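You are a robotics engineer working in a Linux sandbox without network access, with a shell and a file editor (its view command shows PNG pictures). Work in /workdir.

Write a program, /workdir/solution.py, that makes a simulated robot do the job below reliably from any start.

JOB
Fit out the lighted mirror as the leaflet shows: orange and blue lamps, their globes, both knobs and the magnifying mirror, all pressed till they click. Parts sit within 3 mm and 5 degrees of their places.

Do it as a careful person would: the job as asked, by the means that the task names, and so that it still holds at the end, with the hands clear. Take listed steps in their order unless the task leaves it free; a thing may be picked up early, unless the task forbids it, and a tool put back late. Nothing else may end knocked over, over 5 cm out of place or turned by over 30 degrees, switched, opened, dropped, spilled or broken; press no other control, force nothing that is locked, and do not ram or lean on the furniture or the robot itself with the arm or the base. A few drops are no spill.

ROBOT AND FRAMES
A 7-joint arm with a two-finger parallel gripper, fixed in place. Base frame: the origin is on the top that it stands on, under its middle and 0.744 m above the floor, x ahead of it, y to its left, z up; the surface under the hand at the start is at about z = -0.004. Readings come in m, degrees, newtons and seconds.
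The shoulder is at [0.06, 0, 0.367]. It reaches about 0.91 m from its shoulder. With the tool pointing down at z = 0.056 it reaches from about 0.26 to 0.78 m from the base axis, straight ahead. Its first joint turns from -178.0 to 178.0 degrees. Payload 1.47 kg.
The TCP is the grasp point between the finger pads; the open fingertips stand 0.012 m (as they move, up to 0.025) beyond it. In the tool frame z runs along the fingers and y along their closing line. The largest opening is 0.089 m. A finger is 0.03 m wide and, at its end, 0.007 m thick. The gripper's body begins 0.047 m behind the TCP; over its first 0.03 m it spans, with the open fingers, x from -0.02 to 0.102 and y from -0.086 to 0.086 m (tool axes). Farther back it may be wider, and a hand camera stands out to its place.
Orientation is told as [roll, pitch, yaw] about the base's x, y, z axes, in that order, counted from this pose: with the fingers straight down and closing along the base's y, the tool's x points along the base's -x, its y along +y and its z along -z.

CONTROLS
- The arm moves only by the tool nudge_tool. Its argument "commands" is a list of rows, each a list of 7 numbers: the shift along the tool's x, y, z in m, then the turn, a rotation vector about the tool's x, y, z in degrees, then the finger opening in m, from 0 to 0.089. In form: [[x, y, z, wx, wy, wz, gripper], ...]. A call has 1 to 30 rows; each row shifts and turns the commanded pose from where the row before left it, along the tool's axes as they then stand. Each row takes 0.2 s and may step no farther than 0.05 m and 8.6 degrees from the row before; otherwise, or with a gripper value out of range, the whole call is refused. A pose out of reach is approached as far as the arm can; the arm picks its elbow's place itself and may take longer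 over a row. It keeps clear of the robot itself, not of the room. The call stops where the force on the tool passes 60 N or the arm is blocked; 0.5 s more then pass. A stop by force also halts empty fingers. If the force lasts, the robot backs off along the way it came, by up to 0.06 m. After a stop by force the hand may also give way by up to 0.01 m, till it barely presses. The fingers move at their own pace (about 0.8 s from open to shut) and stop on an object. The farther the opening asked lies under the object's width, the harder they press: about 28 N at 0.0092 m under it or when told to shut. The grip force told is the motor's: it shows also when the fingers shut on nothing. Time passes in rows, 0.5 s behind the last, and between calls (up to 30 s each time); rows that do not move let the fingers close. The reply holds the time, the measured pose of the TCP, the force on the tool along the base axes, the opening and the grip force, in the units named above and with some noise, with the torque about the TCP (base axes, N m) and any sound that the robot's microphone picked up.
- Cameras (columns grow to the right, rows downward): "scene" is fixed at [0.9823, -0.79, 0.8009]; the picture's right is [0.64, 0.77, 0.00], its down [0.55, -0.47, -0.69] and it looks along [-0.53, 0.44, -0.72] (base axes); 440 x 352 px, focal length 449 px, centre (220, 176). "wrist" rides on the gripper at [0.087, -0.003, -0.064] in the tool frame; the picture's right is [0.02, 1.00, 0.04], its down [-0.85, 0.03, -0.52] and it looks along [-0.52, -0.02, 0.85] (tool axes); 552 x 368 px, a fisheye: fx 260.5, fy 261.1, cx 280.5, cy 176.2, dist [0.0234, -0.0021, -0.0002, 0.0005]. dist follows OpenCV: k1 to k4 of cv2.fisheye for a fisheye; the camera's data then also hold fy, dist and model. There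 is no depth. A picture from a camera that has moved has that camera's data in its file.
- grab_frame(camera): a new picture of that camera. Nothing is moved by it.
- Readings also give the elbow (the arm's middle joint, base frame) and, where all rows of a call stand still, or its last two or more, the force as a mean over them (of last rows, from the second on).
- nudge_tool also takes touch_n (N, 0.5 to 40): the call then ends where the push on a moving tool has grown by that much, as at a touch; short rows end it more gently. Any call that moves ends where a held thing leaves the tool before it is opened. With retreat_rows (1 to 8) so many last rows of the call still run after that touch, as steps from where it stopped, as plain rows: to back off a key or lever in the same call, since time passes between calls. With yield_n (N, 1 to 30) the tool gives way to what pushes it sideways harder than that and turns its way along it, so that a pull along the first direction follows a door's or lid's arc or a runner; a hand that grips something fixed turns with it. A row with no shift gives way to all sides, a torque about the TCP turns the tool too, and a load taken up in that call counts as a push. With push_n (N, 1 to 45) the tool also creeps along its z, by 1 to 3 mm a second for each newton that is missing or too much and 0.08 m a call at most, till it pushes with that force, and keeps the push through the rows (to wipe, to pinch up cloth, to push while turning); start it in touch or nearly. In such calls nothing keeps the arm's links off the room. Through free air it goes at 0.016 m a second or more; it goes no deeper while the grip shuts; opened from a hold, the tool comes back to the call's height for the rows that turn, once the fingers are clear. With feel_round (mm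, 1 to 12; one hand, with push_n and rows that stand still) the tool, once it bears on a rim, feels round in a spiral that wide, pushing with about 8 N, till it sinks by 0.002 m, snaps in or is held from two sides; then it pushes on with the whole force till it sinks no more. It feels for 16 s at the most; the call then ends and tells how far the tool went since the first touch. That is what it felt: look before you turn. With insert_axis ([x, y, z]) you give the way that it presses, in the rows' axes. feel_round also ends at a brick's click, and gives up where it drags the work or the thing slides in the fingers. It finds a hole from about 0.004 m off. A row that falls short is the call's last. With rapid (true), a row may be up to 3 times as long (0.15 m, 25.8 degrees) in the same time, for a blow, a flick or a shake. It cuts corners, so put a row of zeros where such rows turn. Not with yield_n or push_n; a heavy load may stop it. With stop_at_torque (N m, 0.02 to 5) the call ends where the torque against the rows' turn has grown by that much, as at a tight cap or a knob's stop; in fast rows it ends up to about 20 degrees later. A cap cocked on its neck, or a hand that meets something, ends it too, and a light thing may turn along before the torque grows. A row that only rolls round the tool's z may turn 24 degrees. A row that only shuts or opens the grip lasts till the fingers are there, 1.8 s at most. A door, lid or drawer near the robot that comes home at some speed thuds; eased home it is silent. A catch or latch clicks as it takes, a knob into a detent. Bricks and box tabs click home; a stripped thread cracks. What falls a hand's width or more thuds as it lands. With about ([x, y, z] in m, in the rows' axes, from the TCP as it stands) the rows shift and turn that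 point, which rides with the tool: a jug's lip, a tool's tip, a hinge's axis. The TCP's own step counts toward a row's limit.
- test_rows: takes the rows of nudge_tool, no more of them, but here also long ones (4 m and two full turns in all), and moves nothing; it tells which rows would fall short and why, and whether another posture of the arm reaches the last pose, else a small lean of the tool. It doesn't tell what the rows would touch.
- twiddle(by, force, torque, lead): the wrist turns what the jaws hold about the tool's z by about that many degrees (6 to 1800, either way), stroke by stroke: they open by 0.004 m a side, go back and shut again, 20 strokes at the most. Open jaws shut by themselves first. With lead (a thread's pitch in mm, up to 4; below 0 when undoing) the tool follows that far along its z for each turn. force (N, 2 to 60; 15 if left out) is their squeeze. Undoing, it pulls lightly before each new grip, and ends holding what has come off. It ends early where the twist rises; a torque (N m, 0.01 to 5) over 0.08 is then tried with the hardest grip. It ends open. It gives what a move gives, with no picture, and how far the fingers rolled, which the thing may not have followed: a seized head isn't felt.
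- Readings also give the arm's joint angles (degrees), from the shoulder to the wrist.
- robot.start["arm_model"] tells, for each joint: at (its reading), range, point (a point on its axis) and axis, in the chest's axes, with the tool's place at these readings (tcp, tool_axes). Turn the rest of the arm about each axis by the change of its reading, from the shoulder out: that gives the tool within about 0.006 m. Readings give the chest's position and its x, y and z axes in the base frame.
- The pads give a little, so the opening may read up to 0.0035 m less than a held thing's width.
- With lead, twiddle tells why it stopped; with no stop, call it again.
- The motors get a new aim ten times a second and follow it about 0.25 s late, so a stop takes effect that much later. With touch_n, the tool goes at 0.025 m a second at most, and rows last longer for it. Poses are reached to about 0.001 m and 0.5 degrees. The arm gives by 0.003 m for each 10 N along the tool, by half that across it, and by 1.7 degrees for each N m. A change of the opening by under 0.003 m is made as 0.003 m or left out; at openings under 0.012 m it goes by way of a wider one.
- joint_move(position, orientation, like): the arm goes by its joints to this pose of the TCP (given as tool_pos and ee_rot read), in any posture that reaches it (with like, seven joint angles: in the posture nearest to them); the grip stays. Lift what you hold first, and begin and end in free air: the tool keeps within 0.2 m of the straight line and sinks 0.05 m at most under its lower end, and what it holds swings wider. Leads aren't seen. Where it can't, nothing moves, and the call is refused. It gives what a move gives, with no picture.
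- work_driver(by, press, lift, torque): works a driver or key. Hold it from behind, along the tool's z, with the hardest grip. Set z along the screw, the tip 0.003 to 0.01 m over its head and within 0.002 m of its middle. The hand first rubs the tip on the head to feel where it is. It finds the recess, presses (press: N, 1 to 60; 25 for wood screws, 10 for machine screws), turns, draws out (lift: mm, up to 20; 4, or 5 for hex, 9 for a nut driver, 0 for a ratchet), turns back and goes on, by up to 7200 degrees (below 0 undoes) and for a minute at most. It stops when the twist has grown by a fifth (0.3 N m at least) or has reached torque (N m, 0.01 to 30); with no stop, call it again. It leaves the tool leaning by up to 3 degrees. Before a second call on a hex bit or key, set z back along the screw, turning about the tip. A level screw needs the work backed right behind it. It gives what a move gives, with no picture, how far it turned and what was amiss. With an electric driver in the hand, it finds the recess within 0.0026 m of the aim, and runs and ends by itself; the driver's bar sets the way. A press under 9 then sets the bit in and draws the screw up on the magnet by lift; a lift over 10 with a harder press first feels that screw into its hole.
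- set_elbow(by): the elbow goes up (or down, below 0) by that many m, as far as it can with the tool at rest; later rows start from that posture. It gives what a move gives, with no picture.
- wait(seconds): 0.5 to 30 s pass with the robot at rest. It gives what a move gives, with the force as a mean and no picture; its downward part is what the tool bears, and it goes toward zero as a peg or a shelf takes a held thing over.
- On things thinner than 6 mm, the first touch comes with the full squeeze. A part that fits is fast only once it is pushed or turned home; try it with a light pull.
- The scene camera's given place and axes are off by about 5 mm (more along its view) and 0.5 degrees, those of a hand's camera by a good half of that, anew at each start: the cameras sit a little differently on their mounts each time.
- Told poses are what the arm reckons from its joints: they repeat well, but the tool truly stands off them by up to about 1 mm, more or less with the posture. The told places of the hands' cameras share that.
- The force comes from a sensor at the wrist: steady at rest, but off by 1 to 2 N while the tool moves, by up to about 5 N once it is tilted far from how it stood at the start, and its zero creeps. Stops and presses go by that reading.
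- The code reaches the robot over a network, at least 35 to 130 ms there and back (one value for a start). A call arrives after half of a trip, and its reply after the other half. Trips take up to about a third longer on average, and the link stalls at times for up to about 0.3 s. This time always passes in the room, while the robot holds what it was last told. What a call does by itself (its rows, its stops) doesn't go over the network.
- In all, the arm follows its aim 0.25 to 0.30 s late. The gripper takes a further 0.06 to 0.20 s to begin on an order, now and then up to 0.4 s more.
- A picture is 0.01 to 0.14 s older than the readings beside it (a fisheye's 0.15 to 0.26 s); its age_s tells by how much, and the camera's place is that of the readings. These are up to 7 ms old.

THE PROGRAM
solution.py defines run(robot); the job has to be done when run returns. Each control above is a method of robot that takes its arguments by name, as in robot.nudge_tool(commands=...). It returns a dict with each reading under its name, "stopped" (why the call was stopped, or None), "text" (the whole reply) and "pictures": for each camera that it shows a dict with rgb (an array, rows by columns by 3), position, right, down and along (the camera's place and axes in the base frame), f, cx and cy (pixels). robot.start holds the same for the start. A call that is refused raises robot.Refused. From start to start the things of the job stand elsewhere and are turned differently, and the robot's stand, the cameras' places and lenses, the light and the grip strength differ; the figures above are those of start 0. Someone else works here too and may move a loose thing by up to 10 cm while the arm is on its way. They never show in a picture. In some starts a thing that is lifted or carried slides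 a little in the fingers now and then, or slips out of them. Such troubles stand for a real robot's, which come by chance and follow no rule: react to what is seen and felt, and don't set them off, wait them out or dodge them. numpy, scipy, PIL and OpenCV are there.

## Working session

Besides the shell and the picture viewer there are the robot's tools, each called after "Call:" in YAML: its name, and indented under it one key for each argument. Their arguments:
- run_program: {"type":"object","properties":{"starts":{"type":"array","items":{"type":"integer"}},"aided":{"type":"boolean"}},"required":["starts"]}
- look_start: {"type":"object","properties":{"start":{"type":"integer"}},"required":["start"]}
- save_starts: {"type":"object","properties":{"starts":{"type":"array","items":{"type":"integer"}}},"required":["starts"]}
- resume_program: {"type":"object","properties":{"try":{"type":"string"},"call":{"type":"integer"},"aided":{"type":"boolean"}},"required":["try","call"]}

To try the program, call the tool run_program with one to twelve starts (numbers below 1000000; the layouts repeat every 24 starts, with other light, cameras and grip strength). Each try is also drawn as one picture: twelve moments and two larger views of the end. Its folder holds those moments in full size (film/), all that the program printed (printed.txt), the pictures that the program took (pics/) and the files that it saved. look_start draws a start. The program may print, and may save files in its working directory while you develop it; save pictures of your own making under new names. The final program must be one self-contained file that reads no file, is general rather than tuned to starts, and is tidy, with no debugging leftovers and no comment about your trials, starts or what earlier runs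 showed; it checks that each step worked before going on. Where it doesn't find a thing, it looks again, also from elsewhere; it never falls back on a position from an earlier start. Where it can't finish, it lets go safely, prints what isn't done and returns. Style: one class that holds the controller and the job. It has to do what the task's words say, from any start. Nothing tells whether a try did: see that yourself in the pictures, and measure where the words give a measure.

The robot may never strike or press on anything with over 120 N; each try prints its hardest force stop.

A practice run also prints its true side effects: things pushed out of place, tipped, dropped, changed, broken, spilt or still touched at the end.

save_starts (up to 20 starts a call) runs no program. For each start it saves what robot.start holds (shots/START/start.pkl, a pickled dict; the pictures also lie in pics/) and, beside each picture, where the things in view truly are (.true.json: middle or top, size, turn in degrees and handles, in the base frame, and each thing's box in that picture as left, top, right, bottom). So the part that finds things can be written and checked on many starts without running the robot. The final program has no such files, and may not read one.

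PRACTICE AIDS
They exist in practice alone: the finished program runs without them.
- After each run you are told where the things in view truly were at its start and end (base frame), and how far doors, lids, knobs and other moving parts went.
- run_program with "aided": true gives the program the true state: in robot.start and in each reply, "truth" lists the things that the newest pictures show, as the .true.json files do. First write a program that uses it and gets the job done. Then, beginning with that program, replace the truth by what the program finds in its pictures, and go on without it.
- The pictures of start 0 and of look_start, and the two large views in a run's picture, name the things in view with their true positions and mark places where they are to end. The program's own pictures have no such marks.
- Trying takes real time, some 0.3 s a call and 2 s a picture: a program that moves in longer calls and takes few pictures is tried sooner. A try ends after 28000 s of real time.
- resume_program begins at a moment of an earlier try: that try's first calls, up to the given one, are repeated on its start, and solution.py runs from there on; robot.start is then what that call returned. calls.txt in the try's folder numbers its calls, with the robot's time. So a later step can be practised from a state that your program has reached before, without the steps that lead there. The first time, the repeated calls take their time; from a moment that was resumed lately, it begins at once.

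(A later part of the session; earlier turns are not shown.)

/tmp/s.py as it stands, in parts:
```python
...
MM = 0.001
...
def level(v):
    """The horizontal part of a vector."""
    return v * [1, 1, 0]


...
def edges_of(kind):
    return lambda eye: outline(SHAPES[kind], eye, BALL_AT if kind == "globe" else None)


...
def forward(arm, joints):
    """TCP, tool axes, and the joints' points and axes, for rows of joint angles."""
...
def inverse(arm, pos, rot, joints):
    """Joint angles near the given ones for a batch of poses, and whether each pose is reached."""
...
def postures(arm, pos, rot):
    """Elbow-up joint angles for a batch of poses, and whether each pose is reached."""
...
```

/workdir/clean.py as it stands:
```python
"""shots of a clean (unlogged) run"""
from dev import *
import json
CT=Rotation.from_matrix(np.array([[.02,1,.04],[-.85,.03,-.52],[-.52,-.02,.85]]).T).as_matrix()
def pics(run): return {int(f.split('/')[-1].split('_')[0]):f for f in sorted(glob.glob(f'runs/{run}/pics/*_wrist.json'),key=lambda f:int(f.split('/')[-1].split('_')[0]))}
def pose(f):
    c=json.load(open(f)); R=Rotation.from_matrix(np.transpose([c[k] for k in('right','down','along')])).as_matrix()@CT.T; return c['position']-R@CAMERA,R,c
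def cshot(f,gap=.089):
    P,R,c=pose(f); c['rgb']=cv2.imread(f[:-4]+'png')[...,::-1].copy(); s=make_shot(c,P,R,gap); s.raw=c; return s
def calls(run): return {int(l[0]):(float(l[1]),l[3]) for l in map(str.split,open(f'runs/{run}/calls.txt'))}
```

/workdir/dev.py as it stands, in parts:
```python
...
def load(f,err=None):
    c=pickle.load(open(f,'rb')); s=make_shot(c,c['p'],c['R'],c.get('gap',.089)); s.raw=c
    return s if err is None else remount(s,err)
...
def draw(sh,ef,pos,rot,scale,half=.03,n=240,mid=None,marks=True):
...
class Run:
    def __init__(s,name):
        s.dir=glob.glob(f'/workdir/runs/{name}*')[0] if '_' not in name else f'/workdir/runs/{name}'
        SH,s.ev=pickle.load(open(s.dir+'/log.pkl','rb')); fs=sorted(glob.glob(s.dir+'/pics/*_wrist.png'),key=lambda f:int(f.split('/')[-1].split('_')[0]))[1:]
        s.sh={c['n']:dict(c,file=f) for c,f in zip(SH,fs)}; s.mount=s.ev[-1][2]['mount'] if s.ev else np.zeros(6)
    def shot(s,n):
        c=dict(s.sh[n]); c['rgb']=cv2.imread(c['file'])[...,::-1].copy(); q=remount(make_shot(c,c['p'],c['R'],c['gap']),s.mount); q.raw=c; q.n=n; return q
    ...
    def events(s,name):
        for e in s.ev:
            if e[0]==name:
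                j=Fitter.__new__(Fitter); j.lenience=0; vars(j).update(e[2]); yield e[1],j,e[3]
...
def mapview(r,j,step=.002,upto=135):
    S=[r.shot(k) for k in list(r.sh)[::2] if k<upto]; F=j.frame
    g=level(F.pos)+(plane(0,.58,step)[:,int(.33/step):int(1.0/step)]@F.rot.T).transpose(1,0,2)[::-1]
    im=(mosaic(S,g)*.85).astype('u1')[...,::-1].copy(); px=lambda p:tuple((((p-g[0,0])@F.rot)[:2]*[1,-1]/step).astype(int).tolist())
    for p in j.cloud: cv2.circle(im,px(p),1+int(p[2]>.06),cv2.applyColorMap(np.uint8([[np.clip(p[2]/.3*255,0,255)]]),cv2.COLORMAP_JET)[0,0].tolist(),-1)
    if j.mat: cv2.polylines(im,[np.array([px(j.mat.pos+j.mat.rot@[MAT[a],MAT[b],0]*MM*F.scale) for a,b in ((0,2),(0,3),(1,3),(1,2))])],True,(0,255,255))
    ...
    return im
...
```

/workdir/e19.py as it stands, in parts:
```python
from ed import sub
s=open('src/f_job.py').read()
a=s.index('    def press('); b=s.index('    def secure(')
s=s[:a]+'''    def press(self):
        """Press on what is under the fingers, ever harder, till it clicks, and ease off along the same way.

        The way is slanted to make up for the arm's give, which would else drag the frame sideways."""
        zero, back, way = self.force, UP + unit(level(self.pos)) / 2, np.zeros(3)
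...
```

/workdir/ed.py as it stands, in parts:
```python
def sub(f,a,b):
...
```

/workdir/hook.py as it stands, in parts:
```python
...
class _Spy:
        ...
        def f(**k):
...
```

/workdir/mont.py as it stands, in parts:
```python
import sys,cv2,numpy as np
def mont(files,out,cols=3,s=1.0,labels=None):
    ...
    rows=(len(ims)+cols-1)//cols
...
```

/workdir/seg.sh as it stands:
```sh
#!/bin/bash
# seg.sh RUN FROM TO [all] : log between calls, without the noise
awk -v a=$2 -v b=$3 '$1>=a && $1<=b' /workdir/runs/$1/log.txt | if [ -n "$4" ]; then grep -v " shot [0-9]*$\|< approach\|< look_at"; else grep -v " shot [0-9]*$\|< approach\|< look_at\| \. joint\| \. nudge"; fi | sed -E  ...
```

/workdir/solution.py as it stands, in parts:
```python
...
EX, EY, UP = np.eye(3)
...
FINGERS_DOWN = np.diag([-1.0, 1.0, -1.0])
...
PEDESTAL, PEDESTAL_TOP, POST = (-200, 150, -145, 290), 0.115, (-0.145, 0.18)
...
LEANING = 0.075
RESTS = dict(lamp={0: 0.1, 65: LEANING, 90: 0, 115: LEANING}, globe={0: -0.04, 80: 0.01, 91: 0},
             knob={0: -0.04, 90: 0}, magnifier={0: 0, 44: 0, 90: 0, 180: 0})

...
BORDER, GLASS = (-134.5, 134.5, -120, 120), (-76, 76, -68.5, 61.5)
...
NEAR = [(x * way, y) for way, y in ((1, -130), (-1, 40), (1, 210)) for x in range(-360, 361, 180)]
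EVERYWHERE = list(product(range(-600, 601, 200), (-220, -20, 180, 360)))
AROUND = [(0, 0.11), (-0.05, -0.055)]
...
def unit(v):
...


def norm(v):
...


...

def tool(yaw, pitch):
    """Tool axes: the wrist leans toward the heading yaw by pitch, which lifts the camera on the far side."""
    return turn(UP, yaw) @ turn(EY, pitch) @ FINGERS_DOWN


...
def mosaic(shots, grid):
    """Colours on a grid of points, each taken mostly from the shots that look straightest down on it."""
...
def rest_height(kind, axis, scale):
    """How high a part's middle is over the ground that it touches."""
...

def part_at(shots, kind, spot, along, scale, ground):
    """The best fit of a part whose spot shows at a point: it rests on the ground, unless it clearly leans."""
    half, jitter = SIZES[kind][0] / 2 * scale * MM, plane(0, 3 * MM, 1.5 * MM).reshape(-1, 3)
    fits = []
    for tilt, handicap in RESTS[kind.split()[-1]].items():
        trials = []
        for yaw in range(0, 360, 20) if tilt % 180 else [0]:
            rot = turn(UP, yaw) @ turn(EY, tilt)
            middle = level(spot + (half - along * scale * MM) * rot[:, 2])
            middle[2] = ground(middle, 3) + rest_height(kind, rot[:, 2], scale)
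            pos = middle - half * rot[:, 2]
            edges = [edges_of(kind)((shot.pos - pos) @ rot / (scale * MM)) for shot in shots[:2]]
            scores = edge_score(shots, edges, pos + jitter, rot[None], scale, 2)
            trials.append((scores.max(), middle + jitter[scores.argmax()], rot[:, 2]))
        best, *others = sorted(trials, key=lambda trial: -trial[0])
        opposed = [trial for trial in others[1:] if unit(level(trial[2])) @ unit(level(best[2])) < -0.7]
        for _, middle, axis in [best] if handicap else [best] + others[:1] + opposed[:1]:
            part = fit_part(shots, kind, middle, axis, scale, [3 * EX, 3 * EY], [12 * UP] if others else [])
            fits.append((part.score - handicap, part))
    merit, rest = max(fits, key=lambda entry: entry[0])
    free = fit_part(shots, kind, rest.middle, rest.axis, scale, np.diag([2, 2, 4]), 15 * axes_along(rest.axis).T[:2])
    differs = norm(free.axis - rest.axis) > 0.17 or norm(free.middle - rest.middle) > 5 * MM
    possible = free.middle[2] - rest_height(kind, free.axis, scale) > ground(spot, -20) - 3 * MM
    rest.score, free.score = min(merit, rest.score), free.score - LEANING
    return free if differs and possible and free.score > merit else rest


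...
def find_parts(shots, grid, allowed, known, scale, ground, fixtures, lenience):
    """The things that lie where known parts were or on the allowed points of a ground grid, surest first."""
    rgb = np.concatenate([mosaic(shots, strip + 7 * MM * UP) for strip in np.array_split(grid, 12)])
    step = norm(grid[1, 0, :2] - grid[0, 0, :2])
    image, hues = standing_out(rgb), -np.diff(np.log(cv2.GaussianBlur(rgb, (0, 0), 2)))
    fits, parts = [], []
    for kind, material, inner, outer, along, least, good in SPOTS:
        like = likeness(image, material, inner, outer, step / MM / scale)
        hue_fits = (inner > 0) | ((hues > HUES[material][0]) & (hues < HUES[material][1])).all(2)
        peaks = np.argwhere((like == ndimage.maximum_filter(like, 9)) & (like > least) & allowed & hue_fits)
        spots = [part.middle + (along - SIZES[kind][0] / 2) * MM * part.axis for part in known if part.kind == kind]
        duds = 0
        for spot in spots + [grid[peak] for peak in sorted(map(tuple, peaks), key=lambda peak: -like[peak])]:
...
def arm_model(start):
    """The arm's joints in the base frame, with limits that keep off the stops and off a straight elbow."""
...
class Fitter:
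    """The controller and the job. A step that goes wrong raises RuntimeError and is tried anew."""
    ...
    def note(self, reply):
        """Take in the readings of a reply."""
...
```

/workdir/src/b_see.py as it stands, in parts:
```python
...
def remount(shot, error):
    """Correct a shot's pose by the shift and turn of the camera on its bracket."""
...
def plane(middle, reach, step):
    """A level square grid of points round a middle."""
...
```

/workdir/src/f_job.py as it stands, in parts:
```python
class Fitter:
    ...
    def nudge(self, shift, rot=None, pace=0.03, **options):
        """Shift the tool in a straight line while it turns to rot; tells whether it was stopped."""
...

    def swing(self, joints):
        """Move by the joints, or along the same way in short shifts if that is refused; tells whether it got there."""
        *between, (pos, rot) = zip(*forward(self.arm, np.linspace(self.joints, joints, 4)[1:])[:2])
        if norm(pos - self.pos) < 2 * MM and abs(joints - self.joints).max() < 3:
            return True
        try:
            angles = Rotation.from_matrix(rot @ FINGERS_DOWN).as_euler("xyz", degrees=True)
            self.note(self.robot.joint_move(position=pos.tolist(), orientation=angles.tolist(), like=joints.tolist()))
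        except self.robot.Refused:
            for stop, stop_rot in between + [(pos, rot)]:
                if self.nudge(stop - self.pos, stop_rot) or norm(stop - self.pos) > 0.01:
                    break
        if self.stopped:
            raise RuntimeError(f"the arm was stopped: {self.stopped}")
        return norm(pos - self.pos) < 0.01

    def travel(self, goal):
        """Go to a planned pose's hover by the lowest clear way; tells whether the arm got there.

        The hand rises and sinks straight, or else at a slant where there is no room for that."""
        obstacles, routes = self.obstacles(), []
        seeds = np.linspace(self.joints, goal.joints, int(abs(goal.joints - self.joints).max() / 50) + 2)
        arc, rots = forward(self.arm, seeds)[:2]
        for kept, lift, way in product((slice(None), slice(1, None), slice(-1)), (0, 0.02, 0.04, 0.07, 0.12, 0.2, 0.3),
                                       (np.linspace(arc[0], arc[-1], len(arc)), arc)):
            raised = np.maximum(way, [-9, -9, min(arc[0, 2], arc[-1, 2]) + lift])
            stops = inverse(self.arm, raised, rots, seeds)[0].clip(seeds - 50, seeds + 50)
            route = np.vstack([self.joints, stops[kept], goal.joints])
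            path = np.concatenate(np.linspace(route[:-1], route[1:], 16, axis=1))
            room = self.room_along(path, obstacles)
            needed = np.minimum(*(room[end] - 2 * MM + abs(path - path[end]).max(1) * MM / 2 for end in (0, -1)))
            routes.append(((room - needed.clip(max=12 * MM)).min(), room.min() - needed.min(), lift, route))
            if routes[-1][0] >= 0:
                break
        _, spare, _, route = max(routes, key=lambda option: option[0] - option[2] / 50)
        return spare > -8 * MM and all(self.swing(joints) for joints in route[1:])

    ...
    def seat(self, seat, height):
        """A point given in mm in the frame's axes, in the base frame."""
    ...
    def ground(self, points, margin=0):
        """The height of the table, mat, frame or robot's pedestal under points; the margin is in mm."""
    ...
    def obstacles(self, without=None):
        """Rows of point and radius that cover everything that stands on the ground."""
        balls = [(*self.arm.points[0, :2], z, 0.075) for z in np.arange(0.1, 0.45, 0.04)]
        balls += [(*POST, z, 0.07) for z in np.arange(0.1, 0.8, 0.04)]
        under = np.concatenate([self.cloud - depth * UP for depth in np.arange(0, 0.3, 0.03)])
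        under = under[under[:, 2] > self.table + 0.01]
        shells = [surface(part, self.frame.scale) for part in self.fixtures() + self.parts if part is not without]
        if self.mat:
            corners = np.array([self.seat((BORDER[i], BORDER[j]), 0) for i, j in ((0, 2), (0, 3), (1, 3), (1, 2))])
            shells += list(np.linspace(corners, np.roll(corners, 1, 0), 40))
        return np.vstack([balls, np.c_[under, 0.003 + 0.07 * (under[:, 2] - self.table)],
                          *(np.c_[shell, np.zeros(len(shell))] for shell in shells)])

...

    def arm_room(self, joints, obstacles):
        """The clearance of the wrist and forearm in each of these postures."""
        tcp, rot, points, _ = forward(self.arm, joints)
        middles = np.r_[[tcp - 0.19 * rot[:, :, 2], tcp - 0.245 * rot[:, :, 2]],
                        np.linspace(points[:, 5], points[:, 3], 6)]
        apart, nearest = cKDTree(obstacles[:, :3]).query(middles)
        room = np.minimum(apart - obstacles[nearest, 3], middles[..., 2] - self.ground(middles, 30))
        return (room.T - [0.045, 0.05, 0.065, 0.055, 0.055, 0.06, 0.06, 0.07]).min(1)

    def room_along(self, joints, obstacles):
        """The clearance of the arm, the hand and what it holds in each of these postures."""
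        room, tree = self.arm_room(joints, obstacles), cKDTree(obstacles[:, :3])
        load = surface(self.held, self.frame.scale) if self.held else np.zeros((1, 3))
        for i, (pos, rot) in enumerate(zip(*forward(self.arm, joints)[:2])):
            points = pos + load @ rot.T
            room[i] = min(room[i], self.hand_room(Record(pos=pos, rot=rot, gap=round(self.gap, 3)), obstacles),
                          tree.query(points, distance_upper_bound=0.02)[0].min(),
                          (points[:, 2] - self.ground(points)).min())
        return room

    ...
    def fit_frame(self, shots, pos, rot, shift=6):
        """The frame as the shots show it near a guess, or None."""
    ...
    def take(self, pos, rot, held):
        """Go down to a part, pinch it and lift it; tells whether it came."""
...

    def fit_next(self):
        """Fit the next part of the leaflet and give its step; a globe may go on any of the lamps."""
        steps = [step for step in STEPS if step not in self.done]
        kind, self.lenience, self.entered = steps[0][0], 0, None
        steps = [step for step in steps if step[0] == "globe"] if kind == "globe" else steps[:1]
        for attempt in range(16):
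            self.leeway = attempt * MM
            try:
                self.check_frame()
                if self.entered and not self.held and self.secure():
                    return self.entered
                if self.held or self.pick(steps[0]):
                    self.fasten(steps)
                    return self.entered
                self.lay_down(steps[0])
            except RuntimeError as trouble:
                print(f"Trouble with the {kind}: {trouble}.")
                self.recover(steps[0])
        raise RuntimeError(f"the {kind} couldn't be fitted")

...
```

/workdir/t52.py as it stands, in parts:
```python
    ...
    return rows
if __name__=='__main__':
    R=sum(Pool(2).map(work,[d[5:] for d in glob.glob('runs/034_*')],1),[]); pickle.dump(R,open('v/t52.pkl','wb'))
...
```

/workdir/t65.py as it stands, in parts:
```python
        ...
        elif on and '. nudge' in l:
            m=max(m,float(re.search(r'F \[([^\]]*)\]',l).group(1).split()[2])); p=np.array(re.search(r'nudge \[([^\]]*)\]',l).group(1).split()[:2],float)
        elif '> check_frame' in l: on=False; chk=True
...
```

```bash
cd /workdir; grep -H "leant\|bump\|struck\|blocked" runs/0{29,3[0-9],4[0-9]}_*/log.txt | sed -E 's/ +/ /g; s/runs.//; s/.log.txt//' | cut -c1-170 | head -30; ./seg.sh 036_start27 568 582 all | cut -c1-150; ./seg.sh 039_start35 786 800 all
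```

```text
032_start3: 321 989 . nudge [ 506.5 -447.8 59.3] F [-4.4 4.3 8.4] g14.1 the forearm leant on something, up to 21 N
032_start3: 322 992 . nudge [ 506.3 -447.5 59. ] F [-0.9 0.3 1.5] g24.0 the forearm leant on something, up to 30 N heard: snap
033_start12: 566 1400 . nudge [ 407.6 -249.2 259.1] F [ 0.3 -0.2 -1.2] g14.0 the forearm leant on something, up to 40 N
033_start12: 567 1403 . nudge [ 600.7 -368.9 222.1] F [ 0.1 -0.5 -1.8] g14.0 the forearm leant on something, up to 15 N
033_start12:1761 4507 . nudge [ 463. -534.5 67.8] F [-0.6 1.1 3.8] g0.0 STOP heard: snap stops so far: 1 stopped in row 4: the arm was blocked; the commanded pose is now 
035_start46: 317 716 . nudge [ 265.7 -401.9 60.5] F [ 0.4 -0.5 0.7] g13.6 STOP the forearm leant on something, up to 6 N
036_start27: 578 1185 . nudge [ 442.2 -449. 59.4] F [-4.8 -0.2 5. ] g14.0 the forearm leant on something, up to 25 N
036_start27: 579 1190 . nudge [ 442.1 -448.8 59.6] F [-0.9 -0.4 -0.7] g24.0 the forearm leant on something, up to 15 N
036_start28: 26 30 . nudge [ 129.7 -238.4 510.7] F [ 0.2 0.5 -0.1] g89.0 STOP stops so far: 1 stopped in row 1: the arm was blocked (arm near the robot's body); the comma
036_start28: 26 30 ! approach the arm was stopped: stopped in row 1: the arm was blocked (arm near the robot's body); the commanded pose is now the measured one
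036_start28: 26 30 ! look_at the arm was stopped: stopped in row 1: the arm was blocked (arm near the robot's body); the commanded pose is now the measured one
036_start28: 26 30 ! survey the arm was stopped: stopped in row 1: the arm was blocked (arm near the robot's body); the commanded pose is now the measured one
568 . nudge [461.3 44.3 34.4] F [-0.2 0.1 -0.1] g14.0 
569 . nudge [460.5 45.2 72.2] F [ 0.1 0.2 -0.3] g14.0 
569 < take True
569 < pick True
569 > fasten [[blue lamp, [-106, 24.2], 0]]
569 > find_catch [[blue lamp, [-106, 24.2], 0]]
569 > set_in [blue lamp, [-106, 24.2], 0]
569 > hover_over [blue lamp, [-106, 24.2], 0]
569 > approach [pose[ 440.1 -448.1 59.5] yaw-225 pitch65 roll0 gap22 cost3.2 room1.9..4]
570 . joint [460.2 44.5 92.3] F [0.1 0. 0. ] g14.0 [ 12 27 0 122 -16 52 -19] 
571 . joint [ 453.6 -119.7 92. ] F [-0.1 0.4 -0.4] g14.0 [-27 16 8 146 -6 11 -32] 
572 . joint [ 446.5 -283.7 97.1] F [-0.4 0.3 -0.7] g14.0 [-60 31 10 145 -31 -30 -10] 
573 . joint [ 440.3 -448.5 109.4] F [-0.9 -0.4 -1.1] g14.0 [-64 56 11 127 -7 -66 -11] 
575 fit fit_frame [0.3 0.3 0. ] 0.2deg s0.94
575 < hover_over pose[ 440.1 -448.1 59.5] yaw-225 pitch65 roll0 gap22 cost3.2 room1.9
576 . nudge [ 440. -447.6 72.9] F [-0.9 -0.7 -0.5] g14.0 
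577 . nudge [ 439.8 -447.6 65.8] F [-0.5 -0.6 -0.6] g14.0 
578 . nudge [ 442.2 -449. 59.4] F [-4.8 -0.2 5. ] g14.0 the forearm leant on something, up to 25 N
578 < set_in 0.001167
579 . nudge [ 442.1 -448.8 59.6] F [-0.9 -0.4 -0.7] g24.0 the forearm leant on something, up to 15 N
580 . nudge [ 440.6 -448.3 102. ] F [-0.7 -0.6 -0.7] g24.0 
580 > secure
580 > feel_top [ 456.4 -464.4 60.4] 0.005
581 . nudge [ 440.6 -448.4 102. ] F [-0.9 -0.4 -0.9] g0.0 
581 > approach [pose[ 456.4 -464.4 84.7] yaw-225 pitch0 roll0 gap0 cost0.4 room20.0..24]
582 . joint [ 445.9 -453.5 112.6] F [-0.6 -0.6 -0.4] g0.0 [-59 39 7 128 -5 -30 -7] 
786 . nudge [ 381.7 -239.8 67.5] F [ 0.4 -0.2 -0.8] g13.7 
787 . nudge [ 381.9 -239.7 70.7] F [ 0.5 -0.2 -1. ] g13.7 
788 . nudge [ 381.5 -240.7 72.4] F [ 0.6 -0.2 -0.9] g13.7 
789 . nudge [ 381.5 -240.8 66.4] F [ 0.5 -0.3 -0.7] g13.7 
790 . nudge [ 381.6 -241. 63.3] F [-2.2 0.2 -0.8] g13.7 
790 < set_in 0.004757
791 . nudge [ 382. -241.9 63.5] F [ 0.3 -0.2 -0.9] g23.6 
792 . nudge [ 381.9 -241. 113.9] F [ 0.4 -0.4 -0.9] g23.6 
792 > secure
792 > feel_top [ 397.7 -256.3 61.5] 0.005
793 . nudge [ 382. -241.1 113.9] F [ 0.4 -0.4 -0.9] g0.0 
793 > approach [pose[ 397.7 -256.3 85.8] yaw-255 pitch0 roll0 gap0 cost0.6 room20.0..24]
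794 . joint [ 387.6 -246.6 122.3] F [ 0.2 -0.5 -0.7] g0.0 [ -2 24 -19 162 22 -40 28] 
795 . joint [ 392.2 -252.1 128.7] F [ 0.5 -0.9 -0.1] g0.0 [-10 10 -24 153 -1 0 42] 
796 . joint [ 397.9 -256.2 136.1] F [ 0.4 -0.9 -0.4] g0.0 [-36 12 0 138 0 29 37] 
797 . nudge [ 397.4 -256.1 89.9] F [ 0.4 -0.8 -0.1] g0.0 
798 . nudge [ 398.3 -256.6 86.6] F [ 0.3 -0.9 0.4] g0.0 STOP
798 < feel_top 0.0008474
798 > press
799 . nudge [ 398. -256.4 86.3] F [ 0. -0.9 7.2] g0.0 
800 . nudge [ 397.6 -256. 85.3] F [ 1. -0.8 11.3] g0.0 heard: snap
```

```bash
cd /workdir; python3 - <<'E'
from mont import *
ks=[1376,1555,1593,1850,1860,1876,1898,1919,1951,1983,2037,2084]
import glob
fs=[glob.glob(f'runs/041_start66/pics/*{k}_wrist.png')[0] for k in ks]
mont(fs,'v/a.png',4,.62,ks)
E
```

```text
(no output)
```

View /workdir/v/a.png

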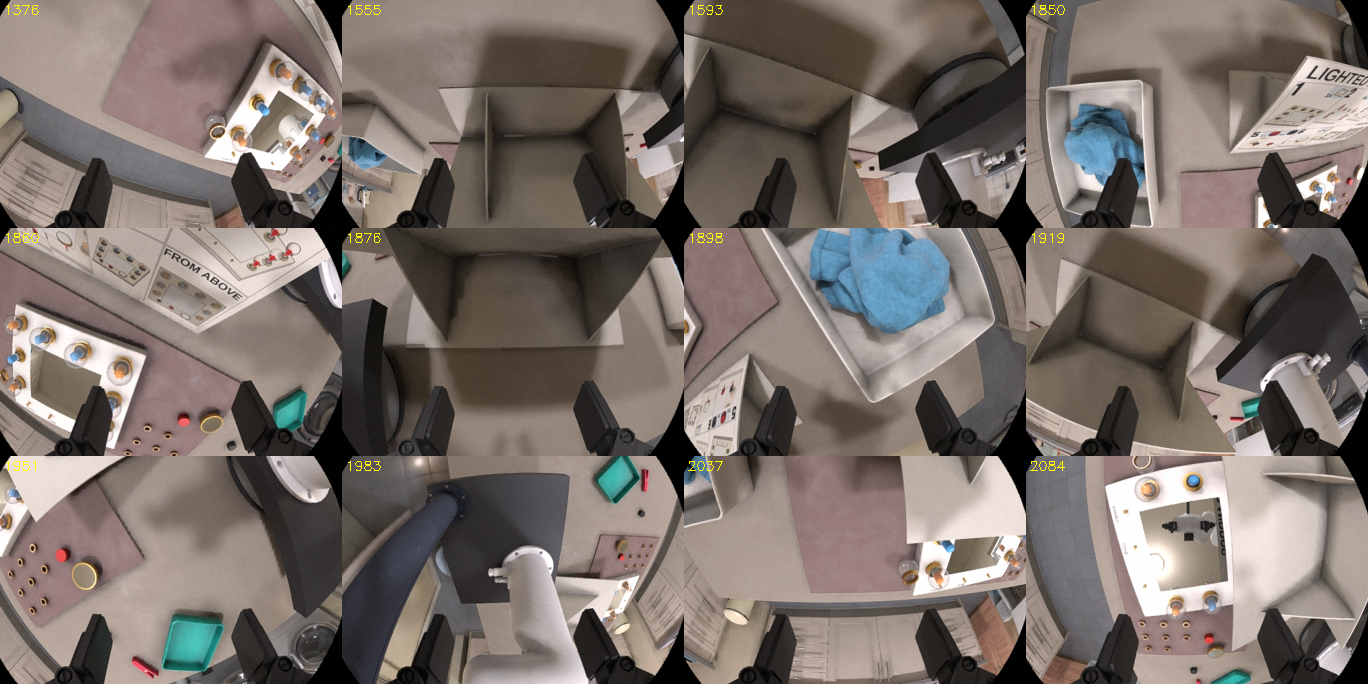

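```bash
cd /workdir; cat > t71.py <<'E'
from dev import *
ims=[]
for run,n0,z in (('032_start3',321,59.3),('036_start27',578,59.4),('035_start46',317,60.5)):
    try: r=Run(run)
    except Exception as e: print(run,e); continue
    n,j,a=[e for e in r.events('set_in') if e[0]<n0][-1]
    c=r.sh[max(k for k in r.sh if k<n0)]; pos=c['p'].copy(); pos[2]=z*MM; rot=c['R']
    q,ok=postures(j.arm,pos[None],rot[None]); tcp,R,P,A=forward(j.arm,q); print(run,q.round(),ok); print((P[0,3:]*1e3).round())
    ob=j.obstacles(); M=np.r_[[tcp-.19*R[:,:,2],tcp-.245*R[:,:,2]],np.linspace(P[:,5],P[:,3],6)][:,0]
    d,i=cKDTree(ob[:,:3]).query(M)
    print((np.c_[M,d-ob[i,3]-[0.045, 0.05, 0.065, 0.055, 0.055, 0.06, 0.06, 0.07],ob[i]]*1e3).round()[:6])
    im=mapview(r,j,.0025); F=j.frame; step=.0025
    g0=(level(F.pos)+(plane(0,.58,step)[:,int(.33/step):int(1.0/step)]@F.rot.T).transpose(1,0,2)[::-1])[0,0]
    px=lambda p:tuple((((p-g0)@F.rot)[:2]*[1,-1]/step).astype(int).tolist())
    for m in M: cv2.circle(im,px(m),int(.055/step),(255,255,255))
    ims.append(im)
cv2.imwrite('v/a.png',np.hstack(ims))
E
python3 t71.py
```

```text
032_start3 [[-92.  80.  42. 114. -21. -48. -48.]] [ True]
[[  87. -296.  379.]
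 [ 320. -276.  117.]
 [ 320. -276.  117.]
 [ 387. -379.  122.]]
[[ 355. -361.  139.   58.  323. -376.   43.    0.]
 [ 312. -336.  162.   72.  308. -363.   43.    0.]
 [ 320. -276.  117.    7.  362. -259.   61.    0.]
 [ 273. -280.  169.   41.  172. -271.  131.   13.]
 [ 227. -284.  221.   27.  150. -297.  164.   15.]
 [ 180. -288.  274.    7.  122. -273.  214.   19.]]
036_start27 [[-66.  66.  13. 121.  -9. -69. -15.]] [ True]
[[ 190. -258.  438.]
 [ 273. -255.   97.]
 [ 273. -255.   97.]
 [ 344. -352.  122.]]
[[ 318. -327.  139.   49.  368. -327.   60.    0.]
 [ 283. -292.  163.   59.  183. -281.   97.   10.]
 [ 273. -255.   97.    4.  208. -267.   58.    8.]
 [ 256. -256.  165.   31.  169. -242.  121.   12.]
 [ 240. -256.  233.   46.  154. -260.  155.   14.]
 [ 223. -257.  301.   55.  101. -244.  243.   21.]]
035_start46 [[-99.  75.  27. 144. -14. -89. -38.]] [ True]
[[  35. -295.  400.]
 [ 179. -159.  110.]
 [ 179. -159.  110.]
 [ 196. -280.  124.]]
[[ 177. -248.  141.   43.   99. -244.   83.    9.]
 [ 152. -205.  164.   29.   72. -192.  123.   12.]
 [ 179. -159.  110.   23.  182. -156.   22.    0.]
 [ 150. -186.  168.   23.   72. -192.  123.   12.]
 [ 121. -213.  226.   21.   51. -225.  168.   15.]
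 [  93. -240.  284.   15.    5. -249.  247.   21.]]
```

View /workdir/v/a.png

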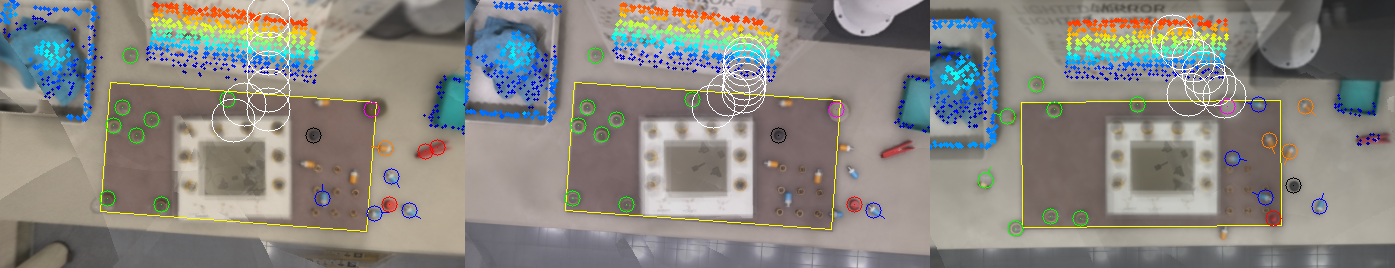

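```bash
cd /workdir; cat > t72.py <<'E'
from clean import *
r=Run('043_start66'); F=pics('041_start66'); K=list(F)
def tri(k): i=K.index(k); return [remount(cshot(F[q]),r.mount) for q in K[i:i+3]]
n,j,a=[e for e in r.events('fit_next') if len(e[1].done)==15][0]
if __name__=='__main__':
    s=tri(1372)[:1]; f=j.fit_frame(s,j.frame.pos,j.frame.rot); print(j.frame.pos*1e3,f and f.pos*1e3, [ (p.kind,(p.middle*1e3).round()) for p in j.parts])
    ims=[]; c=np.array([.531,-.448,.017])
    for k in (1376,1386,1398,1409,1701,1730):
        for s in tri(k): ims.append(draw(s,edges_of('globe'),c,np.eye(3),1,.05,200,c,False))
    mont(ims,'v/a.png',6)
E
python3 t72.py
```

```text
[ 474.52 -294.94   22.78] [ 473.96 -295.22   22.78] [('globe', array([ 261., -609.,   11.])), ('black knob', array([466., 117.,  -2.])), ('magnifier', array([408.,  -3.,   9.])), ('red knob', array([429., -55.,   6.]))]
```

View /workdir/v/a.png

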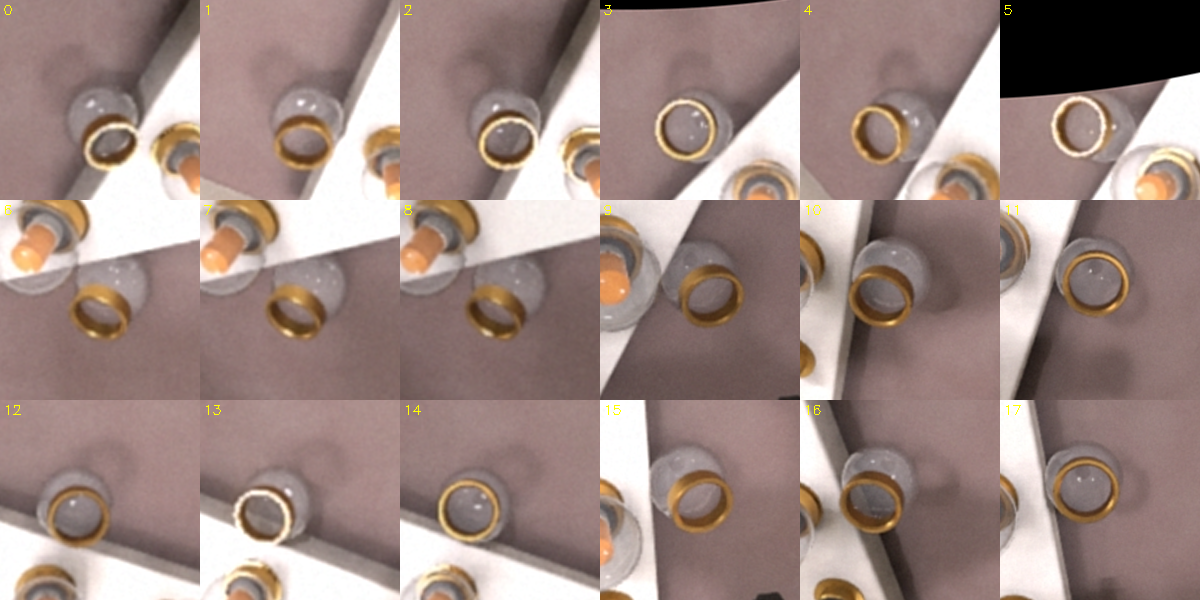

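```bash
cd /workdir; cp -r src src_v5; cat src/*.py > solution.py; cat >> solution.py <<'E'
def run(robot):
    j=Fitter.__new__(Fitter); j.robot=robot; j.held=None; j.clicked=False; j.opening=0
    j.arm=arm_model(robot.start); j.note(robot.start); q0=j.joints.copy(); print(q0,j.pos)
    def go(q,name):
        pos,rot=[x[0] for x in forward(j.arm,np.array([q],float))[:2]]
        try:
            a=Rotation.from_matrix(rot@FINGERS_DOWN).as_euler("xyz",degrees=True)
            j.note(robot.joint_move(position=pos.tolist(),orientation=a.tolist(),like=list(map(float,q)))); print(name,'ok',j.joints.round(),(j.pos*1e3).round(),a.round()); return True
        except robot.Refused as e: print(name,'REF',np.round(q),(pos*1e3).round(),a.round(),str(e)[:90]); return False
    q1=np.array([-26.1,11,9.7,150.2,-25.1,22.7,-69.4])
    go(q1,'same')
    for f in (.1,.25,.4,.55,.7,.85,1): go(q0+f*(q1-q0),f)
    q2=np.array([-7.6,14.6,-.9,150.8,-85,47.3,-19.8]); go(q2,'next')
E
```

```text
(no output)
```

Call:
resume_program:
  try: "043_start66"
  call: 274

```text
start 66: the program ran to its end; ended at 380 s after 9 calls; force stops 0; side effects: vanity lamp5 is still touched; picture: runs/044_start66/film.png
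truly, at the start (base frame, m): mirror frame middle [0.474, -0.294, 0.016], turned 98.0 degrees; warm lamp middle [0.616, -0.065, 0.005], turned -124.0 degrees; lamp globe middle [0.539, -0.617, 0.019], turned 94.0 degrees; cool lamp middle [0.536, -0.038, 0.005], turned -92.0 degrees; lamp globe middle [0.602, -0.538, 0.019], turned 168.0 degrees; warm lamp middle [0.411, 0.092, -0.003], turned -168.0 degrees; lamp globe middle [0.262, -0.609, 0.011], turned 110.0 degrees; cool lamp middle [0.333, -0.096, 0.005], turned 94.0 degrees; lamp globe middle [0.311, -0.294, 0.019], turned 73.0 degrees; cool lamp middle [0.569, 0.098, -0.003], turned -83.0 degrees; lamp globe middle [0.43, -0.591, 0.019], turned -32.0 degrees; warm lamp middle [0.473, 0.048, -0.003], turned -70.0 degrees; lamp globe middle [0.493, -0.49, 0.019], turned -52.0 degrees; cool lamp middle [0.621, 0.055, -0.003], turned -80.0 degrees; lamp globe middle [0.344, -0.652, 0.009], turned -180.0 degrees; warm lamp middle [0.366, 0.047, -0.003], turned 55.0 degrees
truly, at the end (base frame, m): mirror frame middle [0.474, -0.294, 0.016], turned 98.0 degrees; warm lamp middle [0.4, -0.412, 0.04], turned -109.0 degrees; lamp globe middle [0.539, -0.617, 0.019], turned 94.0 degrees; cool lamp middle [0.536, -0.038, 0.005], turned -92.0 degrees; lamp globe middle [0.602, -0.538, 0.019], turned 168.0 degrees; warm lamp middle [0.411, 0.092, -0.003], turned -168.0 degrees; lamp globe middle [0.262, -0.609, 0.011], turned 110.0 degrees; cool lamp middle [0.333, -0.096, 0.005], turned 94.0 degrees; lamp globe middle [0.311, -0.294, 0.019], turned 73.0 degrees; cool lamp middle [0.569, 0.098, -0.003], turned -83.0 degrees; lamp globe middle [0.43, -0.591, 0.019], turned -32.0 degrees; warm lamp middle [0.368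, -0.203, 0.091], turned 65.0 degrees; lamp globe middle [0.493, -0.49, 0.019], turned -52.0 degrees; cool lamp middle [0.621, 0.055, -0.003], turned -80.0 degrees; lamp globe middle [0.344, -0.652, 0.009], turned -180.0 degrees; warm lamp middle [0.366, 0.047, -0.003], turned 55.0 degrees
[-35.8  29.2   7.4 134.3 -81.8 -22.2  22.5] [ 0.5312 -0.0603  0.1181]
same REF [-26.  11.  10. 150. -25.  23. -69.] [ 398. -103.   96.] [  -2.   -7. -103.] it found no way there; nothing moved
0.1 ok [-36.  27.   9. 136. -74. -17.  12.] [532. -72. 116.] [  11.   28. -141.]
0.25 ok [-33.  25.   6. 137. -75. -11.   6.] [526. -88. 112.] [  16.   20. -134.]
0.4 ok [-31.  22.   7. 141. -58.  -5. -15.] [ 512. -100.  107.] [  17.   12. -129.]
0.55 ok [-31.  19.   9. 143. -50.   3. -29.] [ 491. -109.  103.] [  16.    4. -124.]
0.7 ok [-29.  16.   9. 146. -43.   9. -41.] [ 464. -112.  100.] [  12.   -2. -118.]
0.85 ok [-27.  14.   9. 148. -34.  16. -55.] [ 433. -110.   97.] [   5.   -6. -111.]
1 ok [-25.  11.   9. 150. -25.  23. -70.] [ 397. -102.   96.] [  -2.   -7. -103.]
next ok [ -6.  15.  -2. 151. -85.  47. -20.] [ 368. -178.  108.] [ -0. -48. -90.]
```

```bash
cd /workdir; cp clean_v2.py solution.py; cat ed.py; cat > e21.py <<'E'
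from ed import sub
sub('a','''RESTS = dict(lamp={0: 0.1, 65: LEANING, 90: 0, 115: LEANING}, globe={0: -0.04, 80: 0.01, 91: 0},
             knob={0: -0.04, 90: 0}, magnifier={0: 0, 44: 0, 90: 0, 180: 0})''',
'''RESTS = dict(lamp={0: 0.1, 65: LEANING, 90: 0, 115: LEANING}, magnifier={0: 0, 44: 0, 90: 0, 180: 0},
             globe={0: -0.04, 80: 0.01, 91: 0, 125: LEANING, 160: 0.04}, knob={0: -0.04, 90: 0})''')
sub('a','(-220, -20, 180, 360)','(-200, 0, 200)')
sub('d','''            middle = level(spot + (half - along * scale * MM) * rot[:, 2])
            middle[2] = ground(middle, 3) + rest_height(kind, rot[:, 2], scale)
''','''            middle = spot + (half - along * scale * MM) * rot[:, 2]
            middle += (ground(middle, 3) + rest_height(kind, rot[:, 2], scale) - middle[2]) * ray / ray[2]
''')
sub('d','''    fits = []
    for tilt''','''    ray, fits = max((unit(shot.pos - spot) for shot in shots), key=lambda ray: ray[2]), []
    for tilt''')
sub('d','''    rgb = np.concatenate([mosaic(shots, strip + 7 * MM * UP) for strip in np.array_split(grid, 12)])
    step = norm(grid[1, 0, :2] - grid[0, 0, :2])
''','''    grid, step = grid + 7 * MM * UP, norm(grid[1, 0, :2] - grid[0, 0, :2])
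    rgb = np.concatenate([mosaic(shots, strip) for strip in np.array_split(grid, 12)])
''')
s=open('src/f_job.py').read(); a=s.index('    def swing('); b=s.index('        if self.stopped:\n            raise RuntimeError(f"the arm was stopped')
sub('f',s[a:b],'''    def swing(self, start, end):
        """Move by the joints from one posture to the next; tells whether the tool got there.

        If that is refused, the same way is gone by halves, and the shortest stretches by a straight shift."""
        (pos,), (rot,), _, _ = forward(self.arm, end[None])
        if norm(pos - self.pos) < 2 * MM and abs(end - self.joints).max() < 3:
            return True
        try:
            angles = Rotation.from_matrix(rot @ FINGERS_DOWN).as_euler("xyz", degrees=True)
            self.note(self.robot.joint_move(position=pos.tolist(), orientation=angles.tolist(), like=end.tolist()))
        except self.robot.Refused:
            if abs(end - start).max() > 12:
                return self.swing(start, (start + end) / 2) and self.swing((start + end) / 2, end)
            self.nudge(pos - self.pos, rot, 0.02)
''')
sub('f','all(self.swing(joints) for joints in route[1:])','all(map(self.swing, route, route[1:]))')
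sub('f','''        balls += [(*POST, z, 0.07) for z in np.arange(0.1, 0.8, 0.04)]
''','''        balls += [(*POST, z, 0.07) for z in np.arange(0.1, 0.8, 0.04)]
        balls += [(x * MM, y * MM, PEDESTAL_TOP - 0.015, 0.01) for x, y in perimeter(PEDESTAL)]
''')
sub('f','''            corners = np.array([self.seat((BORDER[i], BORDER[j]), 0) for i, j in ((0, 2), (0, 3), (1, 3), (1, 2))])
            shells += list(np.linspace(corners, np.roll(corners, 1, 0), 40))
''','''            shells.append(np.array([self.seat(xy, 0) for xy in perimeter(BORDER)]))
''')
sub('a','''def tool(yaw''','''def perimeter(box):
    """Points all round a rectangle."""
    corners = np.array(box)[[(0, 2), (0, 3), (1, 3), (1, 2)],]
    return np.concatenate(np.linspace(corners, np.roll(corners, 1, 0), 40))


def tool(yaw'''.replace('np.array(box)[[(0, 2), (0, 3), (1, 3), (1, 2)],]','np.take(box, [(0, 2), (0, 3), (1, 3), (1, 2)])'))
a=s.index('    def arm_room('); b=s.index('    def room_along')
sub('f',s[a:b],'''    def arm_room(self, joints, obstacles):
        """The clearance of the wrist and forearm in each of these postures; being rough, it counts for a third."""
        tcp, rot, points, axes = forward(self.arm, joints)
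        wrist, across = points[:, 5], 0.045 * axes[:, 5]
        middles = np.r_[[tcp - 0.19 * rot[:, :, 2], tcp - 0.245 * rot[:, :, 2], wrist - across, wrist + across],
                        np.linspace(wrist, points[:, 3], 6)]
        apart, nearest = cKDTree(obstacles[:, :3]).query(middles)
        room = np.minimum(apart - obstacles[nearest, 3], middles[..., 2] - self.ground(middles, 30))
        room = (room.T - [0.045, 0.05, 0.07, 0.07, 0.07, 0.07, 0.07, 0.07, 0.07, 0.075]).min(1)
        return np.minimum(room, room / 3)

''')
E
python3 e21.py; cat > t73.py <<'E'
from dev import *
import os
R=[]
for d in sorted(glob.glob('runs/03[2569]_*')+glob.glob('runs/043_*')):
    if not os.path.exists(d+'/log.pkl'): continue
    SH,EV=pickle.load(open(d+'/log.pkl','rb')); L=open(d+'/log.txt').read().split('\n'); sh={c['n']:c for c in SH}
    for l in L:
        if '> take [' in l or '< hover_over' in l:
            n=int(l.split()[0])
            if n not in sh: continue
            e=[e for e in EV if e[1]<=n][-1]; j=Fitter.__new__(Fitter); vars(j).update(e[2]); c=sh[n]
            q,ok=postures(j.arm,(c['p']-.05*UP)[None],c['R'][None]); r=j.arm_room(q,j.obstacles())[0]
            R.append((round(max(r,3*r)*1e3),d[5:].replace('start',''),n,'take' if 'take' in l else 'set'))
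R.sort(); print(len(R),[sum(r[0]<t for r in R) for t in (0,3,6,12,18,24,36)]); print(*R[:45])
E
python3 t73.py
```

```text
def sub(f,a,b):
    f='/workdir/src/'+dict(a='a_head',b='b_see',c='c_frame',d='d_parts',e='e_arm',f='f_job')[f]+'.py' if len(f)==1 else f
    s=open(f).read(); assert s.count(a)==1,(f,a,s.count(a)); open(f,'w').write(s.replace(a,b))
1384 [47, 54, 61, 78, 85, 97, 160]
(-54, '039_35', 626, 'set') (-54, '039_35', 764, 'set') (-53, '035_46', 254, 'set') (-41, '035_24', 1147, 'set') (-36, '035_29', 331, 'set') (-35, '036_27', 575, 'set') (-34, '039_32', 323, 'set') (-32, '032_23', 1297, 'take') (-30, '032_3', 957, 'set') (-30, '036_26', 351, 'set') (-28, '035_42', 399, 'take') (-28, '043_90', 575, 'take') (-27, '039_34', 1038, 'take') (-27, '043_66', 773, 'take') (-26, '036_30', 1299, 'take') (-24, '035_37', 1076, 'take') (-24, '036_27', 619, 'set') (-20, '035_42', 322, 'set') (-19, '036_25', 1126, 'take') (-19, '043_66', 1528, 'take') (-19, '043_90', 1323, 'take') (-18, '035_47', 1222, 'take') (-17, '035_37', 969, 'set') (-15, '043_66', 1479, 'set') (-14, '032_19', 845, 'set') (-14, '035_24', 987, 'set') (-14, '035_37', 1034, 'set') (-13, '039_32', 1164, 'take') (-13, '043_90', 233, 'set') (-12, '043_66', 235, 'set') (-12, '043_66', 1007, 'take') (-11, '035_42', 231, 'set') (-11, '036_28', 1147, 'take') (-8, '032_9', 931, 'take') (-8, '035_40', 659, 'take') (-8, '035_40', 1110, 'take') (-5, '035_29', 1306, 'take') (-3, '032_3', 318, 'set') (-3, '036_25', 541, 'set') (-3, '036_30', 1199, 'set') (-2, '036_26', 310, 'set') (-2, '039_31', 931, 'take') (-2, '043_66', 1357, 'set') (-2, '043_90', 1162, 'set') (-1, '032_3', 976, 'set')
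```

```bash
cd /workdir; cat > t73.py <<'E'
from dev import *
import os,re
R=[]
for d in sorted(glob.glob('runs/03[23569]_*')+glob.glob('runs/043_*')):
    if not os.path.exists(d+'/log.pkl'): continue
    SH,EV=pickle.load(open(d+'/log.pkl','rb')); L=open(d+'/log.txt').read().split('\n'); sh={c['n']:c for c in SH}
    for k,l in enumerate(L):
        if '. joint' in l: q0=np.array(re.findall(r'\[([^\]]*)\]',l)[2].split(),float)
        if '> take [' in l or '< hover_over' in l:
            n=int(l.split()[0])
            if n not in sh: continue
            e=[e for e in EV if e[1]<=n][-1]; j=Fitter.__new__(Fitter); vars(j).update(e[2]); c=sh[n]
            q,ok=inverse(j.arm,(c['p']-.05*UP)[None],c['R'][None],q0[None]); ob=j.obstacles()
            tcp,rot,P,A=forward(j.arm,q); w=P[:,5]; a=.045*A[:,5]
            M=np.r_[[tcp-.19*rot[:,:,2],tcp-.245*rot[:,:,2]],np.linspace(w-a,P[:,3]-a,6)[:5],np.linspace(w+a,P[:,3]+a,6)[:5],np.linspace(w,P[:,3],6)][:,0]
            dd,i=cKDTree(ob[:,:3]).query(M); D=np.minimum(dd-ob[i,3],M[:,2]-j.ground(M,10))
            lean=any('leant' in x for x in L[k:k+9])
            R.append((D,ob[i],d[5:].replace('start',''),n,'take' if 'take' in l else 'set',lean,M))
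pickle.dump(R,open('d3.pkl','wb'))
R.sort(key=lambda r:r[0][2:].min())
for k,r in enumerate(R):
    if k<34 or r[5]:
        D=(r[0]*1e3).astype(int); print(*r[2:5],'LEAN'*r[5],D[:2],'-',D[2:7],'+',D[7:12],D[12:],(r[1][2+r[0][2:].argmin()]*1e3).astype(int))
E
python3 t73.py | sed -E 's/ +/ /g'
```

```text
035_46 475 set [110 90] - [ 73 119 85 118 161] + [ 7 49 96 143 190] [ 36 82 130 177 224 272] [150 -44 100 10]
039_35 764 set [107 88] - [ 37 99 163 142 174] + [ 23 69 131 195 260] [ 16 80 145 210 184 222] [ 150 -111 100 10]
039_35 626 set [107 89] - [ 36 99 164 143 174] + [ 24 71 133 197 262] [ 16 80 146 212 184 222] [ 150 -100 100 10]
035_46 254 set [87 76] - [17 33 30 31 54] + [ 64 93 119 117 130] [ 23 67 75 73 90 135] [ 141 -145 100 10]
033_22 235 set [86 77] - [17 33 35 37 53] + [ 65 94 124 121 134] [ 24 68 79 78 92 135] [ 141 -145 100 10]
035_24 1147 set [ 77 100] - [28 18 22 42 73] + [111 99 104 120 140] [ 68 58 64 80 104 133] [ 183 -502 206 17]
043_90 233 set [100 88] - [57 25 24 34 59] + [137 115 112 118 130] [ 95 70 69 76 92 111] [ 134 -451 229 19]
035_42 231 set [99 90] - [58 26 24 36 57] + [137 116 113 117 128] [ 95 71 68 76 89 115] [ 136 -456 226 19]
043_66 235 set [100 90] - [57 29 26 34 59] + [138 117 113 117 124] [ 96 73 69 75 88 116] [ 132 -467 233 20]
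043_66 1479 set [106 86] - [55 29 27 32 57] + [135 116 112 116 123] [ 93 72 68 73 86 114] [ 132 -467 233 20]
036_28 262 set [107 89] - [88 42 28 42 67] + [156 127 116 120 134] [119 84 72 80 97 126] [ 121 -457 236 19]
036_28 521 set [97 92] - [122 73 50 36 29] + [180 156 138 126 117] [155 114 94 81 73 75] [ 121 -333 243 20]
035_29 331 set [ 97 102] - [100 118 138 157 187] + [ 33 95 147 178 216] [ 69 117 142 166 197 241] [ 397 -257 64 0]
036_27 575 set LEAN [ 93 109] - [ 34 52 68 86 122] + [ 76 117 135 153 178] [ 65 87 102 119 149 198] [ 205 -299 62 7]
039_32 323 set [66 60] - [ 35 46 70 109 163] + [122 131 149 176 211] [ 78 89 109 140 184 233] [ 98 -443 194 16]
036_26 351 set [ 97 102] - [114 151 171 205 246] + [ 36 97 165 203 251] [ 72 119 181 203 249 222] [ 364 -225 61 0]
032_23 1297 take [110 120] - [ 37 54 100 148 194] + [ 97 105 129 160 197] [ 64 77 108 151 191 238] [ 84 -505 230 19]
032_3 318 set LEAN [102 122] - [75 61 46 40 44] + [ 80 130 122 106 114] [ 72 94 84 73 80 124] [ 121 -305 205 17]
032_3 957 set [118 116] - [ 40 79 133 135 156] + [114 148 132 145 164] [ 81 111 161 136 156 193] [ 145 -182 184 16]
043_90 575 take [ 94 109] - [ 41 80 134 112 144] + [109 89 94 105 138] [ 70 117 91 103 136 184] [ 166 -118 186 16]
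035_42 399 take [ 95 107] - [ 41 78 135 111 143] + [110 86 93 104 138] [ 71 115 89 102 135 184] [ 165 -117 186 16]
043_66 773 take [ 95 106] - [ 43 79 136 111 143] + [108 86 92 104 137] [ 70 116 89 102 135 184] [ 167 -115 185 16]
039_34 1038 take [ 94 112] - [ 43 59 92 137 185] + [123 135 151 181 212] [ 88 94 118 155 194 239] [ 123 -478 242 20]
036_30 1299 take [ 93 113] - [ 43 63 99 140 180] + [114 119 139 164 195] [ 74 88 113 146 185 221] [ 174 -520 226 19]
033_20 368 set [ 99 109] - [ 47 78 113 138 171] + [ 44 104 152 188 220] [ 72 97 135 163 192 237] [ 368 -183 59 0]
036_27 619 set [128 120] - [ 44 97 151 208 177] + [ 79 110 165 228 209] [ 54 105 167 165 191 218] [ 150 -122 100 10]
033_1 566 set [103 112] - [65 59 44 48 56] + [153 139 132 135 140] [109 99 88 91 96 119] [ 182 -431 238 19]
039_32 1164 take [110 126] - [ 56 45 66 87 106] + [108 105 110 119 128] [ 78 69 83 97 110 133] [ 48 -554 261 21]
033_17 559 take [104 119] - [ 45 78 137 190 170] + [ 60 129 115 145 176] [ 56 113 160 139 169 206] [ 108 -161 151 13]
035_37 1076 take [ 96 115] - [ 46 64 100 142 185] + [119 126 144 167 197] [ 82 91 116 150 186 228] [ 145 -513 243 20]
033_16 799 take [118 137] - [ 52 47 59 83 114] + [125 119 119 126 135] [ 90 88 87 99 118 147] [ 121 -525 255 20]
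036_25 541 set [105 107] - [67 55 48 48 61] + [157 141 134 136 141] [112 98 91 92 100 119] [ 184 -424 228 19]
033_15 233 set [87 94] - [ 49 60 80 117 152] + [137 141 159 184 215] [ 92 100 118 148 181 218] [ 454 -346 217 18]
035_42 322 set [102 120] - [49 51 59 66 98] + [ 62 115 121 128 153] [ 70 80 89 97 125 175] [ 301 -279 39 0]
```

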